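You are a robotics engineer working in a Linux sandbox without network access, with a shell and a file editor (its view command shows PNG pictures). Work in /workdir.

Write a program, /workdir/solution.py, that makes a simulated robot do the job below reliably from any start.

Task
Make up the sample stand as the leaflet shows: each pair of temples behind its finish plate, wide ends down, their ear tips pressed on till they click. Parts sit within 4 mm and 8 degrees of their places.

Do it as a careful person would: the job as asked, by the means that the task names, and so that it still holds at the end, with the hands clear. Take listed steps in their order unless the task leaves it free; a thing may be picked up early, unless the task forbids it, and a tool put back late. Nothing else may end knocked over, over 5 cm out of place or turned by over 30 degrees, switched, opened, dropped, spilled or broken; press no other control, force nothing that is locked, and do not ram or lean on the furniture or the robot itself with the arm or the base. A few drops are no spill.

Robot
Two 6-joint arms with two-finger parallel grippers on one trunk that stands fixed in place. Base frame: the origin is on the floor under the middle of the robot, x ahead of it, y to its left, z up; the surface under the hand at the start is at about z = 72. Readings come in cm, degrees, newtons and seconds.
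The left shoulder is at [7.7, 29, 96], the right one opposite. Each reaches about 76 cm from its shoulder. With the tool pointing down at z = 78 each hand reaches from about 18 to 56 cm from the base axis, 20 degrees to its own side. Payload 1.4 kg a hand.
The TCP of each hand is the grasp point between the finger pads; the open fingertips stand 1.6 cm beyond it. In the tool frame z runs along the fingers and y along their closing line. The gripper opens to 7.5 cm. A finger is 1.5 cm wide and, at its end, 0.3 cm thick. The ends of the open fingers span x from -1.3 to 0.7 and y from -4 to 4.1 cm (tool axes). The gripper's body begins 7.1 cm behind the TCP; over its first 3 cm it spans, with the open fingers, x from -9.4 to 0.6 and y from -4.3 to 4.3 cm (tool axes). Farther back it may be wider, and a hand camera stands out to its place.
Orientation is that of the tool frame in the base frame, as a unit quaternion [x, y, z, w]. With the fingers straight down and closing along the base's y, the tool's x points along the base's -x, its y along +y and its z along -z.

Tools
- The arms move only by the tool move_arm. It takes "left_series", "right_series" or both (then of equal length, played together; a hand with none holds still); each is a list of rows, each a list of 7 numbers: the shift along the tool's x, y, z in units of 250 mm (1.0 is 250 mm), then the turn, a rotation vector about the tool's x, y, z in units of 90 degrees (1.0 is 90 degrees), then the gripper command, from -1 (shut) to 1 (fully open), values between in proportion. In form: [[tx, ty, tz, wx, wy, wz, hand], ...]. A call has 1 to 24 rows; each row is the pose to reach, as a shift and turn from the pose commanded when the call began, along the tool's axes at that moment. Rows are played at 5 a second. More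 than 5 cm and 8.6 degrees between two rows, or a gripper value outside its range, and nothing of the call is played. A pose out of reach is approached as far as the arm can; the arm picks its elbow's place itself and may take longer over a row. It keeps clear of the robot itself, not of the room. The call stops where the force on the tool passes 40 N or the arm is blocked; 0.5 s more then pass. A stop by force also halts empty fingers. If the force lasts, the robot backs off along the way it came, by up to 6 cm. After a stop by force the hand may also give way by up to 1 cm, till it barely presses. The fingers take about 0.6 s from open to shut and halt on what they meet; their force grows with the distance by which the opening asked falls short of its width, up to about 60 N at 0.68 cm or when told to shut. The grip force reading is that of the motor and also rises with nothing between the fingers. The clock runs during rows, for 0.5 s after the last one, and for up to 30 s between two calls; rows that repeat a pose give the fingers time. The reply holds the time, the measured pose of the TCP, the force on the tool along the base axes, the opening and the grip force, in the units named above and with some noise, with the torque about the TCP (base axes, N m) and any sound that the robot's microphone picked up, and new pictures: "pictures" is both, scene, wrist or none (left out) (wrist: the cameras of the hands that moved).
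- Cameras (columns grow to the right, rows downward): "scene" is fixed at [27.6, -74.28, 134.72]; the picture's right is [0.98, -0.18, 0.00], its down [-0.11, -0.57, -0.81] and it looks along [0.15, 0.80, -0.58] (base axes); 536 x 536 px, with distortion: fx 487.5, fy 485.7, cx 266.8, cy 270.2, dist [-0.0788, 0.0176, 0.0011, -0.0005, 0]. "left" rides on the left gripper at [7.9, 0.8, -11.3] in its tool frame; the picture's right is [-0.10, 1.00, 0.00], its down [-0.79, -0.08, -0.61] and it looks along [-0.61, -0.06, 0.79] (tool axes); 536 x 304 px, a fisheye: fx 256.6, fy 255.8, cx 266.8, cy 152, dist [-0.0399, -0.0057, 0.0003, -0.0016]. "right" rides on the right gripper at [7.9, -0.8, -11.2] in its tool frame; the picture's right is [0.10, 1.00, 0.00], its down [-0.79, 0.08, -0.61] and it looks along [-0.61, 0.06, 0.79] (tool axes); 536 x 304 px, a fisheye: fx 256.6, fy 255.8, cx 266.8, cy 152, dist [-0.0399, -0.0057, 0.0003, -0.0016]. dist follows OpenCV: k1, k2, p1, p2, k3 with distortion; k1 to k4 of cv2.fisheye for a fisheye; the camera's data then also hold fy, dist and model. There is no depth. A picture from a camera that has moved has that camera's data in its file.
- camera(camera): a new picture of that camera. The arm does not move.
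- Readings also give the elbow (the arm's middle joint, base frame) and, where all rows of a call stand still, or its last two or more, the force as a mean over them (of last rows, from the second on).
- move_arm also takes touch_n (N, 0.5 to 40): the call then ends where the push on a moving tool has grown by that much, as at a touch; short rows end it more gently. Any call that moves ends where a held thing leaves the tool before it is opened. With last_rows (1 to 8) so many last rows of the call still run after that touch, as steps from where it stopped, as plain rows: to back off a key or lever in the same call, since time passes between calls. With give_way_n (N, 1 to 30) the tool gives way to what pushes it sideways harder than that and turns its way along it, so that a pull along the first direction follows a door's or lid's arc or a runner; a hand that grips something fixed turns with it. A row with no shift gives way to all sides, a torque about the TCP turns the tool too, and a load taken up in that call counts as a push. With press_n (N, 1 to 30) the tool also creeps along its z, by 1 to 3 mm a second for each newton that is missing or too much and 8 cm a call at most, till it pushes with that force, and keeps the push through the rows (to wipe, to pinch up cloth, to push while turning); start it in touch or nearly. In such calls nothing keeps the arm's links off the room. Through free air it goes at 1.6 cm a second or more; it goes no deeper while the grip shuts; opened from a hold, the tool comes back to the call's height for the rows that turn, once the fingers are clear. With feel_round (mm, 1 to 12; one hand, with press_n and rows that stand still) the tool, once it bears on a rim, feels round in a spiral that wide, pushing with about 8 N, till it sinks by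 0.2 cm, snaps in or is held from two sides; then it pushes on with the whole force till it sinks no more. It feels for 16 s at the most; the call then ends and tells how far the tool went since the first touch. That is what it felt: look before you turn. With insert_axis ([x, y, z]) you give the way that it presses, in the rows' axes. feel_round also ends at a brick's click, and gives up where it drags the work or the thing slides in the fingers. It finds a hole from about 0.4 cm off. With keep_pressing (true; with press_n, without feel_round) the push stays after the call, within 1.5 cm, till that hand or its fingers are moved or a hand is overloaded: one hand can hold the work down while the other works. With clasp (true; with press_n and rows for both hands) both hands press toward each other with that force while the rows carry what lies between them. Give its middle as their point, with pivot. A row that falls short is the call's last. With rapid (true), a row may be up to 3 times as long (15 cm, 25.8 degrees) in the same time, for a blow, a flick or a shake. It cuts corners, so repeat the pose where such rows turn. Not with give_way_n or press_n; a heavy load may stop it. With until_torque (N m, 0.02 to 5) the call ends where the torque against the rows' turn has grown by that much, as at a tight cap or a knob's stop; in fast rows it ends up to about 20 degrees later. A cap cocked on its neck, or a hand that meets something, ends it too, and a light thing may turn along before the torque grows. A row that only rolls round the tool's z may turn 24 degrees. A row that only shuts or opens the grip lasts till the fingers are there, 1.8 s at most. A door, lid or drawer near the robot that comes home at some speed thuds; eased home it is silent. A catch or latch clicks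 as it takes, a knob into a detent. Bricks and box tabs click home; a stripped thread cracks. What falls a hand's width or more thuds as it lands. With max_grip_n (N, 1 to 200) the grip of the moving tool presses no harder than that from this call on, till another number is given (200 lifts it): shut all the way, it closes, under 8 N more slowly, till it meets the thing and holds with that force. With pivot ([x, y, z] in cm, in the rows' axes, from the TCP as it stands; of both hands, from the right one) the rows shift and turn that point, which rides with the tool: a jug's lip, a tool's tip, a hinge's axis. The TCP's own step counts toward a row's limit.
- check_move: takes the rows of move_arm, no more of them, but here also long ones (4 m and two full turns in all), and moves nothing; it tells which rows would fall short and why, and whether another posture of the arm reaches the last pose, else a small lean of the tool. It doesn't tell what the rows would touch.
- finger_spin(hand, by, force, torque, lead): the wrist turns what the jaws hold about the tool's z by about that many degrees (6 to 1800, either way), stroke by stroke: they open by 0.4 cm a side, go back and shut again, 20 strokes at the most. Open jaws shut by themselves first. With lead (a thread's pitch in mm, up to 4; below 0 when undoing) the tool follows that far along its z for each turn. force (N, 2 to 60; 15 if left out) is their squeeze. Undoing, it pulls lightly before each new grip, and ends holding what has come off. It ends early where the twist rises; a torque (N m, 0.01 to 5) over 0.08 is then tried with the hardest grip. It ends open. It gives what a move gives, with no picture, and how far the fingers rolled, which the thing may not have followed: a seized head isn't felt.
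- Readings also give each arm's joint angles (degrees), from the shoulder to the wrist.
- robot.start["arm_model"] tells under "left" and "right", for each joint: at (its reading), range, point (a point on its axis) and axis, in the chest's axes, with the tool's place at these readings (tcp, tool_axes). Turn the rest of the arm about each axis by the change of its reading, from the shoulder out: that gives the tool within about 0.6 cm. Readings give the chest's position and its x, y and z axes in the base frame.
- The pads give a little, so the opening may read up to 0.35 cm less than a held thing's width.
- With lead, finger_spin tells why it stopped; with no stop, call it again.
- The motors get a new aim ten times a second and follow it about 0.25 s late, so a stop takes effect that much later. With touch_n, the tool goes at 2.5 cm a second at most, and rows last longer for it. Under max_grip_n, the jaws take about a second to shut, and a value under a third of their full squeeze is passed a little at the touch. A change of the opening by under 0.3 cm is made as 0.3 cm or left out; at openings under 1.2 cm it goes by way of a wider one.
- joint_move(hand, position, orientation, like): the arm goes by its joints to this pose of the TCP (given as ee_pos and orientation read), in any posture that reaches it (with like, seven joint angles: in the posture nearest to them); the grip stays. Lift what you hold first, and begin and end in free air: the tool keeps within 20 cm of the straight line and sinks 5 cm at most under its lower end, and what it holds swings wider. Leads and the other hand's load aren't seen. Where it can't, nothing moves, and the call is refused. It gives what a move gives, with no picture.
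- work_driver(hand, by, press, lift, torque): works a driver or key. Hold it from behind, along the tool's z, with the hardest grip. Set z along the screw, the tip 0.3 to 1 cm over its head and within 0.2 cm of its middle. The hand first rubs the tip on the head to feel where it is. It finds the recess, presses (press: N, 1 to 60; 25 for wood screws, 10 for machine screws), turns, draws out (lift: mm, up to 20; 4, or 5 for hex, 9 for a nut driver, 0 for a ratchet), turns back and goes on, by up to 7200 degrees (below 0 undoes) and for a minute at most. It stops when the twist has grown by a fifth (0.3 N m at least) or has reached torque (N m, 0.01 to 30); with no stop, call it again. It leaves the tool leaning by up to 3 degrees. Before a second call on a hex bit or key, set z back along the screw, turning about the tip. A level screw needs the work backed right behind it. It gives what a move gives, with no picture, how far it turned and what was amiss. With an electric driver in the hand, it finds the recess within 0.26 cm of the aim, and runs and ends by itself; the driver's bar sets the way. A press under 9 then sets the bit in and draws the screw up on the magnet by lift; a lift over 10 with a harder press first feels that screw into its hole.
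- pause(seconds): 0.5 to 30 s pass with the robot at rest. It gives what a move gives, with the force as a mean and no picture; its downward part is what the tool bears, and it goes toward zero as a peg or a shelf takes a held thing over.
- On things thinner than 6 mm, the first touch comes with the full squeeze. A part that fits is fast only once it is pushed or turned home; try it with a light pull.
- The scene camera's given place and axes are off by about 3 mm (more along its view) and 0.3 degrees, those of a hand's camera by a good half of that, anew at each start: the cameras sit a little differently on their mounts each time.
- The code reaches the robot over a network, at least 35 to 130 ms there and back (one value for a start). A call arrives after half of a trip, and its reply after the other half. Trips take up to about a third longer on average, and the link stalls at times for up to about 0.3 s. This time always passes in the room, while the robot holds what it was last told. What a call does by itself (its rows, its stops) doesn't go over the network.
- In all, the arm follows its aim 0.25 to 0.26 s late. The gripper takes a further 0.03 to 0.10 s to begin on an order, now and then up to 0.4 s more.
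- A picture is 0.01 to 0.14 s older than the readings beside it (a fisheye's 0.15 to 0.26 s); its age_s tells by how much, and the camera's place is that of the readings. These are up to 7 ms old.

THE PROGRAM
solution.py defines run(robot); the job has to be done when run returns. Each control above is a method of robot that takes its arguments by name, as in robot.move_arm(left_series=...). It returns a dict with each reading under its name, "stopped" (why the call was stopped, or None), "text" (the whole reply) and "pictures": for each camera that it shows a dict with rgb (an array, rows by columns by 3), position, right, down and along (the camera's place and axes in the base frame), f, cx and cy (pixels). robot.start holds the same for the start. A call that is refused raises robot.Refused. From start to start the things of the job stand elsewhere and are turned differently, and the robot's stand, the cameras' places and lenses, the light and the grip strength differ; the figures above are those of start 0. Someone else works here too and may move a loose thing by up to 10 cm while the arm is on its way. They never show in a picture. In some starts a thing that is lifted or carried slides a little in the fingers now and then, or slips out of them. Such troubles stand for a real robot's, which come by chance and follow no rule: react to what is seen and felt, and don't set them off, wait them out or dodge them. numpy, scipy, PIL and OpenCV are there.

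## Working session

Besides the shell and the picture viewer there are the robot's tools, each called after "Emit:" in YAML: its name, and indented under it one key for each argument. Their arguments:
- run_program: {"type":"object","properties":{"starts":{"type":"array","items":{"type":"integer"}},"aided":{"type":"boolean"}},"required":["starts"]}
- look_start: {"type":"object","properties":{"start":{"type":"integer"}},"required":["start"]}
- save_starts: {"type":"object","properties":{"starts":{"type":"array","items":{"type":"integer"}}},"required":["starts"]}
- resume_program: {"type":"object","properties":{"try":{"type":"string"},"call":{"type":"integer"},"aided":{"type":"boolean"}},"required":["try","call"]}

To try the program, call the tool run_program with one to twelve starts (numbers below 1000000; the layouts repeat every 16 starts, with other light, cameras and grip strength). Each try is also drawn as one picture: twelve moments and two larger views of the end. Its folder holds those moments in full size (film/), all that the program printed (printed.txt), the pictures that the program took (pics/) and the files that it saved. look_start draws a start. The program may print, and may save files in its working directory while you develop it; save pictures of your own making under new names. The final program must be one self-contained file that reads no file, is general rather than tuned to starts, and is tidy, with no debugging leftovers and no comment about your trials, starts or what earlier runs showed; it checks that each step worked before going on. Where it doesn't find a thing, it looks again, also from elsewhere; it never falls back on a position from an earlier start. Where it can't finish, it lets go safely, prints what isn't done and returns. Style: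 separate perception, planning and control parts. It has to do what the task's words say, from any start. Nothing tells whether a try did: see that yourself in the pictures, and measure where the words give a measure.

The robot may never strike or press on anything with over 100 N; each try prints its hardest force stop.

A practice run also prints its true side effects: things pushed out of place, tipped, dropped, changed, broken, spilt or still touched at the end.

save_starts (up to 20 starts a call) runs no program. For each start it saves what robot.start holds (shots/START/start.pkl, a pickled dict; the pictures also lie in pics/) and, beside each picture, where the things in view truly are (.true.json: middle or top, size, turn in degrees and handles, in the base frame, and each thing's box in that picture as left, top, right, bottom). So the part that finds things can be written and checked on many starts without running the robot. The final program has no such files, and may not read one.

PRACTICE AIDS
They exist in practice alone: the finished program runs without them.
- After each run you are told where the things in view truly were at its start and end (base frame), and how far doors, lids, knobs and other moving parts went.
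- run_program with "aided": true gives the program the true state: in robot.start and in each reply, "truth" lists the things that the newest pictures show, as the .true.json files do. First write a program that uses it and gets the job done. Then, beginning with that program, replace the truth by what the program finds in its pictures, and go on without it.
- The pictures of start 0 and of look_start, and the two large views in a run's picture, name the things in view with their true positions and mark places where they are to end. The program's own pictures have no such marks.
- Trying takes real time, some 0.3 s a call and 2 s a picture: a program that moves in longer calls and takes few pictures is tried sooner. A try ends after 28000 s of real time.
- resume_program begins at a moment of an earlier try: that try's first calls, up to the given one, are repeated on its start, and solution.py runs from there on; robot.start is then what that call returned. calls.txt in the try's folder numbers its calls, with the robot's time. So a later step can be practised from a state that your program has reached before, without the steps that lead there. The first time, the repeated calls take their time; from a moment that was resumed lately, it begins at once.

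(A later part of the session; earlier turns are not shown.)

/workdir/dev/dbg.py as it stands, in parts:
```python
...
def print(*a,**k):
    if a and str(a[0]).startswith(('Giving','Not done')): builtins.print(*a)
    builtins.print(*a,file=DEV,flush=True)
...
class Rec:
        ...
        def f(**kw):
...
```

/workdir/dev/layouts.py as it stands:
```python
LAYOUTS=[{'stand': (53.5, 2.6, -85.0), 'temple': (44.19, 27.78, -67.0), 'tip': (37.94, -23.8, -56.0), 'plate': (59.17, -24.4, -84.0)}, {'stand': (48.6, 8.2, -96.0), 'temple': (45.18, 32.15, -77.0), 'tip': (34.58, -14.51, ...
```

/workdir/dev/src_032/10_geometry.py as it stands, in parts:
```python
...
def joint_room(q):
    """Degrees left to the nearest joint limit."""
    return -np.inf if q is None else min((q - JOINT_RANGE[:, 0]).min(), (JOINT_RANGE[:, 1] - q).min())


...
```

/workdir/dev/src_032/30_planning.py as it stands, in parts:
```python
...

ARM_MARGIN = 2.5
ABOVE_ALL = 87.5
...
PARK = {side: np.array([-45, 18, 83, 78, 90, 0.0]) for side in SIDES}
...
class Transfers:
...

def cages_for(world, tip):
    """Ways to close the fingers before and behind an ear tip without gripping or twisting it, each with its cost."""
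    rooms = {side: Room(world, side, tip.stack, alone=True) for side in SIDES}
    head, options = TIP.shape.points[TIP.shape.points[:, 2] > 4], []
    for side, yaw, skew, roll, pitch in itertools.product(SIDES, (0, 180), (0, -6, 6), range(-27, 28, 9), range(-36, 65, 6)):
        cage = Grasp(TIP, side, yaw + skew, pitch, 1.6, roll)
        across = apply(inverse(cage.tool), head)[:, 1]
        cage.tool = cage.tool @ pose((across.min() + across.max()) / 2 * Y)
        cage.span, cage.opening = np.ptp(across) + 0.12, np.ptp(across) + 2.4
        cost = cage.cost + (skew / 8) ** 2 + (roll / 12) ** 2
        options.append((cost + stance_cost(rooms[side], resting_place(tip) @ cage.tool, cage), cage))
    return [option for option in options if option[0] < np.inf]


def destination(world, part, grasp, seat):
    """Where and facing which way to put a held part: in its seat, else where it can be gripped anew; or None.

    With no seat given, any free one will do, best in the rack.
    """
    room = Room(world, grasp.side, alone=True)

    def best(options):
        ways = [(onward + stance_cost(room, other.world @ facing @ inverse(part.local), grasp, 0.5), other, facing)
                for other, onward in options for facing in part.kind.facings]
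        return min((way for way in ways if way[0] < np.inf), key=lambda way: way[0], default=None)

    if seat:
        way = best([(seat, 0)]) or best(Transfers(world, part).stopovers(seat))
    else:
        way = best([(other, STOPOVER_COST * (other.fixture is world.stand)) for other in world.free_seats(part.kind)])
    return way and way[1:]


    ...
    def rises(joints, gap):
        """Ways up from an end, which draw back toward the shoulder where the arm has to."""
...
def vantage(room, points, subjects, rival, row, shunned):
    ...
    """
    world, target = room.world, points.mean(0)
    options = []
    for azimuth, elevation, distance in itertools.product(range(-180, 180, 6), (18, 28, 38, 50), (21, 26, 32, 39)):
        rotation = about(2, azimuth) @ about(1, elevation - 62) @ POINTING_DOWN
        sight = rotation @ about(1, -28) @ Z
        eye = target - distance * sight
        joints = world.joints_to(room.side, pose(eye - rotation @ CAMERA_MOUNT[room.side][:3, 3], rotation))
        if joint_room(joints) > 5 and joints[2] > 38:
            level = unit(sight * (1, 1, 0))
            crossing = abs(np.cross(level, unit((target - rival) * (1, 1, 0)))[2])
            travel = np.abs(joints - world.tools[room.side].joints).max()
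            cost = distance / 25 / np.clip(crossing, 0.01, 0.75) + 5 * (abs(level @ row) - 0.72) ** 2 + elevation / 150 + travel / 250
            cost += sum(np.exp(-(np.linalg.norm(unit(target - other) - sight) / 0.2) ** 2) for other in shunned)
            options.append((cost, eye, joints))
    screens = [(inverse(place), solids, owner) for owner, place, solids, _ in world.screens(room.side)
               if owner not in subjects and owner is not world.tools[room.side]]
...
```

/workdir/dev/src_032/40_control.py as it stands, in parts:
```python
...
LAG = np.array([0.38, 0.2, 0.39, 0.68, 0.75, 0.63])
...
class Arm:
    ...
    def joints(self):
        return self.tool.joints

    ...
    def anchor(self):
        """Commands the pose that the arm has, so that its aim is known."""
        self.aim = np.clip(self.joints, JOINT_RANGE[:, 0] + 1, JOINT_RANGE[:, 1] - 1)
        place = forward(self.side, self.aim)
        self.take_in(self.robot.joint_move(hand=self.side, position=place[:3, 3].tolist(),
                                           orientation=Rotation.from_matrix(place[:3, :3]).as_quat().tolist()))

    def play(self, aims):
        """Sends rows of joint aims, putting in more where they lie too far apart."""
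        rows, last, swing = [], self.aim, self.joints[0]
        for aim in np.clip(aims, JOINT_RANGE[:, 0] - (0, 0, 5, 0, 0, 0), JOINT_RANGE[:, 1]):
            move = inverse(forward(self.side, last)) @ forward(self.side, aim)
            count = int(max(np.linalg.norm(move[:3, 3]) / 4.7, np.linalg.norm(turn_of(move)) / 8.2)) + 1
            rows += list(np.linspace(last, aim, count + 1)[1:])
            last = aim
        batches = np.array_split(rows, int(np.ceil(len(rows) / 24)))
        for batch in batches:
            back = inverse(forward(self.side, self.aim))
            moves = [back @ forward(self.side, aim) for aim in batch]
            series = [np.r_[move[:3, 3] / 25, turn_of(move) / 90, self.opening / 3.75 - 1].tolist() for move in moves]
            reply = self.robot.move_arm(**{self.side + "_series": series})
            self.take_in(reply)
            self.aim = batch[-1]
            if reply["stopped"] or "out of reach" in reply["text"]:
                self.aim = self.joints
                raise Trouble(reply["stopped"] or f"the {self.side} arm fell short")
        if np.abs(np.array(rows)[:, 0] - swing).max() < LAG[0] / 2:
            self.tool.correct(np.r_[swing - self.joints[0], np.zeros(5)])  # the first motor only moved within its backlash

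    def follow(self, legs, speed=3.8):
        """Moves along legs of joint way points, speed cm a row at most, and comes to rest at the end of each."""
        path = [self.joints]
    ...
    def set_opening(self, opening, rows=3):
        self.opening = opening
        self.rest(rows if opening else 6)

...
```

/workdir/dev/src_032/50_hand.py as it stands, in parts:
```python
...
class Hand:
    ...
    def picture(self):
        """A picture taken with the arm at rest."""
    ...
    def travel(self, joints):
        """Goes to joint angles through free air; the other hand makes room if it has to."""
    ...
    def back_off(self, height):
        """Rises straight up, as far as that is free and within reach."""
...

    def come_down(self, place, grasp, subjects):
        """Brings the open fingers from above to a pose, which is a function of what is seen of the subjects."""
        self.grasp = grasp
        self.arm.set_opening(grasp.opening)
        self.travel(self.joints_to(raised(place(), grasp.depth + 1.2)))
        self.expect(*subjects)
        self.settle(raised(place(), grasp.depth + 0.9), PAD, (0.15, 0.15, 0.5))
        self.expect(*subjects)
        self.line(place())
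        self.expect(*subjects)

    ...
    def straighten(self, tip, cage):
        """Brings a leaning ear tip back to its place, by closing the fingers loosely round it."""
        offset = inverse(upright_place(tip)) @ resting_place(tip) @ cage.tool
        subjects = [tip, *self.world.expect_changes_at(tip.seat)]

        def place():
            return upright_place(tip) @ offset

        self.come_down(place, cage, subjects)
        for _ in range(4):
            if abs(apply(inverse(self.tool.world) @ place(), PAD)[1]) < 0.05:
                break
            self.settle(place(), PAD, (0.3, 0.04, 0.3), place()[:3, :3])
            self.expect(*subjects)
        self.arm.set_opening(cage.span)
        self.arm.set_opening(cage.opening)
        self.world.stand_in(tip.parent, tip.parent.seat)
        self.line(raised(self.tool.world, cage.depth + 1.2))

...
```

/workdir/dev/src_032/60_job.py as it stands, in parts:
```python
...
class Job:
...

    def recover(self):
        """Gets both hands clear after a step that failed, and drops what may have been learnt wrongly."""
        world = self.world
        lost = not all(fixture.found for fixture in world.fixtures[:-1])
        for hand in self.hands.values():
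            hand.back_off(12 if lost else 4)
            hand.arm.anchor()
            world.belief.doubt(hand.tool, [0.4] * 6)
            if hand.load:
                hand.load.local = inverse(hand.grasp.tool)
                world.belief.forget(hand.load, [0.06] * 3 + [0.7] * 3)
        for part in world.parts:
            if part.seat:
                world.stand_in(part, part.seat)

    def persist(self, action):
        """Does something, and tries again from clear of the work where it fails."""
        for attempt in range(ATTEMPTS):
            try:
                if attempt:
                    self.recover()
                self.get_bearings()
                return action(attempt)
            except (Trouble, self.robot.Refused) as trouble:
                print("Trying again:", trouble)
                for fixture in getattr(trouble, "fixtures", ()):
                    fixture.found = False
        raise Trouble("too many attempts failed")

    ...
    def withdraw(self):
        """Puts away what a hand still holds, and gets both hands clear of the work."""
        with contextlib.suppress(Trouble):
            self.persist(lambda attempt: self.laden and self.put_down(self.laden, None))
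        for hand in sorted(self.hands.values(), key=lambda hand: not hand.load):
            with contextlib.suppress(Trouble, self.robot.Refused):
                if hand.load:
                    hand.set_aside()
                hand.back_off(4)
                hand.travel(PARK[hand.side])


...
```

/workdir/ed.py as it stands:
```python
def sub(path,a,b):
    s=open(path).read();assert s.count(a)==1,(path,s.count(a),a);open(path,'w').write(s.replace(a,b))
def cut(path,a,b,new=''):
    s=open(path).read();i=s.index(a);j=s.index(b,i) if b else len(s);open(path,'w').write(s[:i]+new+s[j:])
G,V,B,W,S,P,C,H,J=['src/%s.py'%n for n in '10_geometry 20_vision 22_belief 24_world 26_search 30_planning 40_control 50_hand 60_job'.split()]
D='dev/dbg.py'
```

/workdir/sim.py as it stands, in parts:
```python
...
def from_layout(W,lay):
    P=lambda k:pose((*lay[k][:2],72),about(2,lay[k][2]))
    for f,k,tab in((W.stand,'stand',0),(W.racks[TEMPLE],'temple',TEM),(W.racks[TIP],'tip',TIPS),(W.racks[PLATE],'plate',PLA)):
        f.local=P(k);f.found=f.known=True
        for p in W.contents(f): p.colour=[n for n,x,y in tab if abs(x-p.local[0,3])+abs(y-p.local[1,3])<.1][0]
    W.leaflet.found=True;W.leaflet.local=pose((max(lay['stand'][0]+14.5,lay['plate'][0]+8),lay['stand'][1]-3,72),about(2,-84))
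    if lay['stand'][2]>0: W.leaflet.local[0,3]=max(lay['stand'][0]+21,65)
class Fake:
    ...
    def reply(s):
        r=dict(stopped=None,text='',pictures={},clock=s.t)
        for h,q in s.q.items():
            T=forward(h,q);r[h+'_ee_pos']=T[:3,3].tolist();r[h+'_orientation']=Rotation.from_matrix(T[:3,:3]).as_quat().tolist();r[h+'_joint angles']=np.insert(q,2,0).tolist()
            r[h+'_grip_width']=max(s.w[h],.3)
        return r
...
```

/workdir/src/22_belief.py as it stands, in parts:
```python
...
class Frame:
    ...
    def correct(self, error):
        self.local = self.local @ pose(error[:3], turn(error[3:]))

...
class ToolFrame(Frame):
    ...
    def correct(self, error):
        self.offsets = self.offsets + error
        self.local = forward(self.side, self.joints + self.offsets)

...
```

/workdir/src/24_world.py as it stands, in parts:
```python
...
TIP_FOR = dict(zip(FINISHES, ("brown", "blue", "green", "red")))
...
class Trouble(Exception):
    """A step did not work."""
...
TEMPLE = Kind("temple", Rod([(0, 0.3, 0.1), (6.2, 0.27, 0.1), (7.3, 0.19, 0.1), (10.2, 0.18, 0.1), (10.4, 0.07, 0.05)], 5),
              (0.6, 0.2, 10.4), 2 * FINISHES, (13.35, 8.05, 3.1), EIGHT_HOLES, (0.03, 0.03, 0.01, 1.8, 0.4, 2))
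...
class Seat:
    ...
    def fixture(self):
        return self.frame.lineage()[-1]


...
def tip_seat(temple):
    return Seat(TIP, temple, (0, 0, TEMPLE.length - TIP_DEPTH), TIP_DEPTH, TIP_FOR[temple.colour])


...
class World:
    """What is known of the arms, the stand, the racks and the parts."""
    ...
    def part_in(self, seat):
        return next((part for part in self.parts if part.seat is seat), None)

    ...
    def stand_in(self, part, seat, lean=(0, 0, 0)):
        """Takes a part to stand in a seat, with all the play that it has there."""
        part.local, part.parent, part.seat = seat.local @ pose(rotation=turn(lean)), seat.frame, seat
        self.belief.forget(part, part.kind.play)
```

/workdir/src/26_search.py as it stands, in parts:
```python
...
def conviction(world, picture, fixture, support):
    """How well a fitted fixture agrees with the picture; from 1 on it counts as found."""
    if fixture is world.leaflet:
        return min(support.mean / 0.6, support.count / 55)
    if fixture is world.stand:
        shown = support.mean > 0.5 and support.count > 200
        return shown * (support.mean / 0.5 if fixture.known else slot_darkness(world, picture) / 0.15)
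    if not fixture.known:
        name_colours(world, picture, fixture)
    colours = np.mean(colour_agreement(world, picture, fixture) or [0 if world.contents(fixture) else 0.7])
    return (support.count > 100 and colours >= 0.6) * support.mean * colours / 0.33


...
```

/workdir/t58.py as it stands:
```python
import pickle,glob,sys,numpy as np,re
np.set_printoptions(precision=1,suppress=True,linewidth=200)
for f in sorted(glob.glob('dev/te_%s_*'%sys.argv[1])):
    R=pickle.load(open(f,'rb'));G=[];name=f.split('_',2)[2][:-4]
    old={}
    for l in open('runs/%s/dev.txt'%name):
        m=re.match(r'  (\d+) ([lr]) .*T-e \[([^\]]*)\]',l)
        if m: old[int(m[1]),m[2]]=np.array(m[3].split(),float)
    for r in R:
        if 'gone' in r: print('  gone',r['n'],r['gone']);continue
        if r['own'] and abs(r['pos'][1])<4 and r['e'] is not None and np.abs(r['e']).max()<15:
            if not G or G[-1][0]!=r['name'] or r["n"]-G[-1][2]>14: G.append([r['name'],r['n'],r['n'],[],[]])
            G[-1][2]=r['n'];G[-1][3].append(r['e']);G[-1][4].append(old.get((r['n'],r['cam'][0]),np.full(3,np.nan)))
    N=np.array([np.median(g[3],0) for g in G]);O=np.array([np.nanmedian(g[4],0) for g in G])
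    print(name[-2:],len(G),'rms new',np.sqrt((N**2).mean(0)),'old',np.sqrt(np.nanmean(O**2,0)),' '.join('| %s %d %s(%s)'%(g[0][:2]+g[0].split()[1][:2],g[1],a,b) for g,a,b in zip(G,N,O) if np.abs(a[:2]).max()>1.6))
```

```bash
cd /workdir; python - <<'E'
from ed import *
sub(P,"ARM_MARGIN = 2.5","ARM_MARGIN = 5")
sub(P,"if joint_room(joints) > 5 and joints[2] > 38:","if joint_room(joints) > 5 and 38 < joints[2] < 132:")
sub(C,'''    def play(self, aims):
        """Sends rows of joint aims, putting in more where they lie too far apart."""
        rows, last, swing = [], self.aim, self.joints[0]
''','''    def play(self, aims, retreat=True):
        """Sends rows of joint aims, putting in more where they lie too far apart. Retreats where it falls short."""
        rows, last, start = [], self.aim, self.joints
''')
sub(C,'''                self.aim = self.joints
                raise Trouble(reply["stopped"] or f"the {self.side} arm fell short")
        if np.abs(np.array(rows)[:, 0] - swing).max() < LAG[0] / 2:
            self.tool.correct(np.r_[swing - self.joints[0], np.zeros(5)])''','''                self.aim = self.joints
                if retreat and not reply["stopped"]:
                    reached = np.abs(np.array(rows) - self.joints).max(1).argmin()
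                    self.play([start, *rows[:reached]][::-1][:8], retreat=False)
                raise Trouble(reply["stopped"] or f"the {self.side} arm fell short")
        if np.abs(np.array(rows)[:, 0] - start[0]).max() < LAG[0] / 2:
            self.tool.correct(np.r_[start[0] - self.joints[0], np.zeros(5)])''')
sub(H,'''        self.arm.set_opening(cage.span)
''','''        with contextlib.suppress(Trouble):  # a tip that slips off the fingers ends the call
            self.arm.set_opening(cage.span)
''')
sub(J,'''    def recover(self):
        """Gets both hands clear after a step that failed, and drops what may have been learnt wrongly."""
        world = self.world
        lost = not all(fixture.found for fixture in world.fixtures[:-1])
        for hand in self.hands.values():
            hand.back_off(12 if lost else 4)
            hand.arm.anchor()
''','''    def recover(self, attempt):
        """Gets both hands clear after a step that failed, and drops what may have been learnt wrongly."""
        world = self.world
        lost = not all(fixture.found for fixture in world.fixtures[:-1])
        for hand in self.hands.values():
            with contextlib.suppress(Trouble, self.robot.Refused):
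                hand.get_clear(12 if lost else 4)
                if attempt % 3 == 2 and not hand.load:
                    hand.travel(PARK[hand.side])
''')
sub(J,"self.recover()","self.recover(attempt)")
sub(J,"hand.back_off(4)\n","hand.get_clear(4)\n")
sub(H,'''    def come_down(self''','''    def get_clear(self, height):
        """Opens fingers that should hold nothing, and rises."""
        if self.grasp and not self.load and self.arm.opening < self.grasp.opening:
            self.arm.set_opening(self.grasp.opening)
        self.back_off(height)
        self.arm.anchor()

    def come_down(self''')
sub(S,'''    if fixture is world.stand:
        shown =''','''    if np.linalg.norm((fixture.world - world.cameras[picture.name].world)[:3, 3]) > 58:
        return 0
    if fixture is world.stand:
        shown =''')
E
cat sim.py | head -80; cat dev/a1.txt dev/a2.txt; ls dev/te_a*
```

```text
"""kinematic dry run with perfect perception: python sim.py layout..."""
import os;os.environ['OMP_NUM_THREADS']='1';os.environ['OPENBLAS_NUM_THREADS']='1'
import glob,sys,pickle,time
for _f in sorted(glob.glob('/workdir/src/*.py'))+['/workdir/dev/layouts.py']: exec(compile(open(_f).read(),_f,'exec'))
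np.set_printoptions(precision=2,suppress=True,linewidth=200)
TEM=[('gold',-1.6,2),('gold',1.6,-2),('nickel',-4.8,-2),('nickel',4.8,2),('copper',4.8,-2),('copper',-4.8,2),('black',1.6,2),('black',-1.6,-2)]
TIPS=[('brown',-1.6,-2),('brown',1.6,2),('blue',-4.8,2),('blue',4.8,-2),('green',-4.8,-2),('green',-1.6,2),('red',1.6,-2),('red',4.8,2)]
PLA=[('gold',-2.7,2),('nickel',-2.7,-2),('copper',2.7,2),('black',2.7,-2)]
def from_layout(W,lay):
    P=lambda k:pose((*lay[k][:2],72),about(2,lay[k][2]))
    for f,k,tab in((W.stand,'stand',0),(W.racks[TEMPLE],'temple',TEM),(W.racks[TIP],'tip',TIPS),(W.racks[PLATE],'plate',PLA)):
        f.local=P(k);f.found=f.known=True
        for p in W.contents(f): p.colour=[n for n,x,y in tab if abs(x-p.local[0,3])+abs(y-p.local[1,3])<.1][0]
    W.leaflet.found=True;W.leaflet.local=pose((max(lay['stand'][0]+14.5,lay['plate'][0]+8),lay['stand'][1]-3,72),about(2,-84))
    if lay['stand'][2]>0: W.leaflet.local[0,3]=max(lay['stand'][0]+21,65)
class Fake:
    class Refused(Exception): pass
    def __init__(s):
        s.q={h:np.array([10,15,85,80,90,10.]) for h in SIDES};s.cmd={h:forward(h,s.q[h]) for h in s.q};s.w={h:7.5 for h in s.q};s.t=0;s.start=s.reply()
    def reply(s):
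        r=dict(stopped=None,text='',pictures={},clock=s.t)
        for h,q in s.q.items():
            T=forward(h,q);r[h+'_ee_pos']=T[:3,3].tolist();r[h+'_orientation']=Rotation.from_matrix(T[:3,:3]).as_quat().tolist();r[h+'_joint angles']=np.insert(q,2,0).tolist()
            r[h+'_grip_width']=max(s.w[h],.3)
        return r
    def move_arm(s,**kw):
        for h in s.q:
            rows=kw.get(h+'_series')
            if not rows: continue
            assert len(rows)<=24;base=s.cmd[h]
            for r in rows:
                T=base@pose(np.array(r[:3])*25,turn(np.array(r[3:6])*90));d=inverse(s.cmd[h])@T
                assert np.linalg.norm(d[:3,3])<=5 and np.linalg.norm(turn_of(d))<=8.6 and -1<=r[6]<=1
                s.cmd[h]=T;a=joints_for(h,T);s.w[h]=(r[6]+1)*3.75;s.t+=.2
                if a is None: print('short');continue
                s.q[h]=a+SAG
        s.t+=.5;return s.reply()
    def joint_move(s,hand,position,orientation,like=None):
        s.cmd[hand]=pose(position,Rotation.from_quat(orientation).as_matrix());return s.reply()
Hand.look=lambda s,*a,**k:None;LAG=LAG*1e-3;LAG_PER_LEVER*=0;LARGEST_PULSE*=0;Hand.grips=lambda s,g:True;Fitting.press_on=lambda s,*a:None;Job.get_bearings=lambda s:None
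def _sl(h,g,p):
    print("turn",h.side,g[:3,3],heading(p[0]),heading(p[-1]));h.world.stand.local=p[-1]
Hand.slide_stand=_sl
_pf=picks_for;OUT=[]
def picks_for(W,seat):
    r=_pf(W,seat)
    if r: OUT.append('%s%s%d/%d/%d:%.1f'%(r[0][1].colour[:2],r[0][2].side[0].upper(),r[0][2].yaw,r[0][2].pitch,r[0][2].depth,r[0][0]))
    return r
_d=Fitting.dip
def d(f):
    OUT[-1]+='|%d'%f.arm.joints[2];_d(f);return True
Fitting.dip=d
_w=Hand.watch_from
def w(h,*a):
    r=_w(h,*a)
    if not r: OUT[-1]+='!V'
    return r
Hand.watch_from=w;World.fit=lambda *a:0;Hand.picture=lambda s:None;World.track=lambda s,*a,**k:{}
if os.environ.get('LEAN'): sway=lambda p:1
Hand.expect=lambda *a,**k:0
_st=Hand.straighten
def st(h,t,g):
    _st(h,t,g);OUT.append('S%s%d/%d/r%d|%d'%(g.side[0],g.yaw,g.pitch,np.degrees(np.arcsin(g.tool[2,1])),h.arm.joints[2]))
Hand.straighten=st
if __name__=='__main__':
  ATTEMPTS=2
  for i in map(int,sys.argv[1:]):
    R=Fake();J=Job(R);from_layout(J.world,LAYOUTS[i]);J.world.stand.local[0,3]-=float(os.environ.get('PULL',0));REVIEWS=int(os.environ.get('LEAN',0));t=time.time();OUT.clear()
    try: J.make_up();J.withdraw()
    except Trouble as e: print('FAIL',e)
    print(i,'cpu %.0f sim %.0f'%(time.time()-t,R.t),' '.join(OUT),flush=True)
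dev/te_a_032_start80.pkl
dev/te_a_032_start81.pkl
dev/te_a_032_start86.pkl
dev/te_a_032_start87.pkl
dev/te_a_032_start88.pkl
dev/te_a_032_start95.pkl
```

```bash
cd /workdir; ps aux | grep t57 | head -3 | cut -c1-150; cat > t60.py <<'E'
from sim import *
import sim
src=open('src/30_planning.py').read();f=src[src.index('def cages_for'):src.index('def destination')]
for skews,rolls in (('(0,)','range(-36, 37, 9)'),('(0, -3, 3)','range(-36, 37, 9)')):
  exec(f.replace('(0, -6, 6)',skews).replace('range(-27, 28, 9)',rolls).replace('range(-36, 65, 6)','range(-36, 73, 6)'),sim.__dict__)
  for i in (5,8,15,7):
    W=World();from_layout(W,LAYOUTS[i])
    for s in W.seats:
        if s.colour:
            p=next(p for p in W.parts if p.kind is s.kind and p.colour==s.colour and not p.seat.colour);W.stand_in(p,s)
            if s.kind is TEMPLE:
                t=next(t for t in W.parts if t.colour==TIP_FOR[s.colour] and not t.seat.colour);W.stand_in(t,tip_seat(p))
    out=[]
    for s in W.seats:
        if s.colour and s.kind is TEMPLE:
            p=W.part_in(s);W.stand_in(p,s,(3,0,0));o=sim.cages_for(W,W.part_in(tip_seat(p)));W.stand_in(p,s)
            if not o: out.append('NONE');continue
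            c,g=min(o,key=lambda x:x[0]);out.append('%s%d/%d/r%d:%.0f(%d)'%(g.side[0],g.yaw,g.pitch,np.degrees(np.arcsin(g.tool[2,1])),c,len(o)))
    print(skews,i,' '.join(out),flush=True)
E
python t60.py
```

```text
agent    10374  0.0  0.0   4320  2640 ?        S    06:56   0:00 grep t57
(0,) 5 l0/36/r26:7(47) l0/36/r26:8(26) l0/42/r26:8(24) l0/48/r26:9(13) l0/36/r36:12(6) r180/48/r-36:14(6) r180/36/r-36:12(7) r180/30/r-36:12(18)
(0,) 8 l0/60/r18:6(43) l0/42/r26:8(19) l0/48/r26:8(19) l0/54/r26:10(14) r180/30/r-36:12(11) r180/30/r-36:11(15) r180/24/r-36:11(16) r180/24/r-36:11(24)
(0,) 15 l0/24/r36:11(24) l0/24/r36:11(14) l0/36/r36:11(13) l0/36/r36:12(10) r180/42/r-36:12(11) r180/54/r-26:9(16) r180/42/r-26:9(17) r180/42/r-26:8(38)
(0,) 7 l0/54/r18:7(58) l0/30/r26:7(33) l0/60/r18:7(35) l0/42/r26:8(24) r180/48/r-26:9(23) r180/42/r-26:8(27) r180/36/r-26:8(28) r180/36/r-26:7(47)
(0, -3, 3) 5 l3/60/r18:6(139) l3/54/r18:7(79) l3/60/r18:7(72) l3/48/r26:9(43) l3/36/r36:12(18) r177/48/r-36:13(20) r177/36/r-36:12(23) r177/36/r-36:12(50)
(0, -3, 3) 8 l3/72/r9:5(132) l3/54/r18:7(60) l3/60/r18:7(58) l3/54/r26:9(47) r177/36/r-36:12(39) r180/30/r-36:11(54) r180/24/r-36:11(55) r180/24/r-36:11(75)
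(0, -3, 3) 15 l3/42/r26:10(79) l3/48/r26:11(50) l3/54/r26:11(49) l3/36/r36:12(34) r177/54/r-26:10(36) r177/54/r-26:9(50) r177/42/r-26:8(56) r177/66/r-18:7(115)
(0, -3, 3) 7 l3/48/r18:6(166) l3/48/r18:6(101) l3/54/r18:6(104) l3/54/r18:7(74) r177/48/r-26:9(70) r177/60/r-18:7(84) r177/36/r-26:8(84) r177/60/r-18:7(141)
```

```bash
cd /workdir; python - <<'E'
from ed import *
sub(P,"(0, -6, 6), range(-27, 28, 9), range(-36, 65, 6)","(0, -4, 4), range(-35, 36, 7), range(-36, 67, 6)")
sub(P,"(skew / 8) ** 2","(skew / 5) ** 2")
E
sleep 420; cat dev/a1.txt dev/a2.txt; python t58.py a 2>/dev/null | cut -c1-330
```

```text
032_start80 cpu 48
032_start88 cpu 109
032_start91 cpu 84
032_start92 cpu 85
032_start93 cpu 75
80 6 rms new [0.4 0.7 0.6] old [2.4 1.8 0.7] 
81 16 rms new [0.6 0.7 0.7] old [1.2 1.1 0.7] 
  gone 1057 the plate rack is not where it was
  gone 1061 the plate rack is not where it was
  gone 1066 the plate rack is not where it was
85 16 rms new [0.3 0.6 0.9] old [0.6 0.8 0.9] 
86 0 rms new nan old nan 
87 17 rms new [0.5 1.2 0.6] old [1.  0.9 2.2] | brea 704 [-0.2  2.3 -0.7]([-0.4  0.9 -0.7]) | gopl 1058 [-0.5  1.7 -0.6]([-0.7  0.2 -0.6]) | blpl 1183 [-0.6 -2.6  0.7]([-0.2 -1.1  0.9])
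  gone 973 the plate rack is not where it was
  gone 979 the plate rack is not where it was
88 17 rms new [0.6 0.9 3.6] old [0.5 1.  1.2] | brea 578 [ -0.8  -2.4 -13.9]([ 0.1 -1.7 -1.8])
91 14 rms new [0.6 0.5 0.7] old [0.7 0.6 0.7] 
  gone 814 the plate rack is not where it was
  gone 816 the plate rack is not where it was
92 7 rms new [0.5 0.9 1.1] old [0.5 0.9 1.1] 
93 11 rms new [0.6 1.2 0.8] old [0.6 1.2 1. ] | brea 355 [-0.5 -2.5  0.4]([-0.3 -2.2  0.7])
95 0 rms new nan old nan 
```

```bash
cd /workdir && ls && wc -l src/*.py && cat mk.sh && cat dev/mode.py
```

```text
__pycache__
an3.py
cam0.py
cl.py
dev
dq.pkl
ed.py
fake.py
feas.py
fin.py
fit1.py
fit2.py
kin0.py
lay.py
ld.py
lib.py
mk.sh
mont.py
off.py
off_vis.py
ov.py
pics
runs
sh.sh
shots
sim.py
solution.py
src
start0
t1.py
t10.py
t11.py
t12.py
t13.py
t14.py
t15.py
t16.py
t17.py
t18.py
t19.py
t2.py
t20.py
t21.py
t22.py
t23.py
t24.py
t25.py
t26.py
t27.py
t28.py
t29.py
t3.py
t30.py
t31.py
t32.py
t33.py
t34.py
t35.py
t36.py
t37.py
t37v.py
t38.py
t39.py
t4.py
t40.py
t41.py
t42.py
t43.py
t44.py
t45.py
t46.py
t47.py
t48.py
t5.py
t50.py
t51.py
t52.py
t53.py
t54.py
t55.py
t56.py
t57.py
t58.py
t59.py
t6.py
t60.py
t7.py
t8.py
t9.py
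tr.py
trk0.py
v
   154 src/10_geometry.py
   324 src/20_vision.py
   177 src/22_belief.py
   336 src/24_world.py
   198 src/26_search.py
   346 src/30_planning.py
   166 src/40_control.py
   355 src/50_hand.py
   219 src/60_job.py
  2275 total
#!/bin/bash
# ./mk.sh [final | RUN N]; dev/mode.py (if present) is appended to dev builds
cd /workdir
if [ "$1" = final ]; then cat src/*.py > solution.py
elif [ -n "$1" ]; then (cat src/*.py; echo "REPLAY=('$(ls -d /workdir/runs/$1*|head -1)/log.pkl',$2)"; cat dev/dbg.py dev/mode.py 2>/dev/null) > solution.py
else cat src/*.py dev/dbg.py dev/mode.py > solution.py 2>/dev/null; fi
python -m py_compile solution.py
ATTEMPTS=8
wrap(Hand,'check_grip',lambda h:h.grips(h.grasp) or say('DROP',h.load,h.tool.opening,[t for t in REC.last.get('truth',[]) if t['tilt']>10]))
wrap(Fitting,'hover',after=lambda r,f,o:print('   q',f.arm.joints.round()))
```

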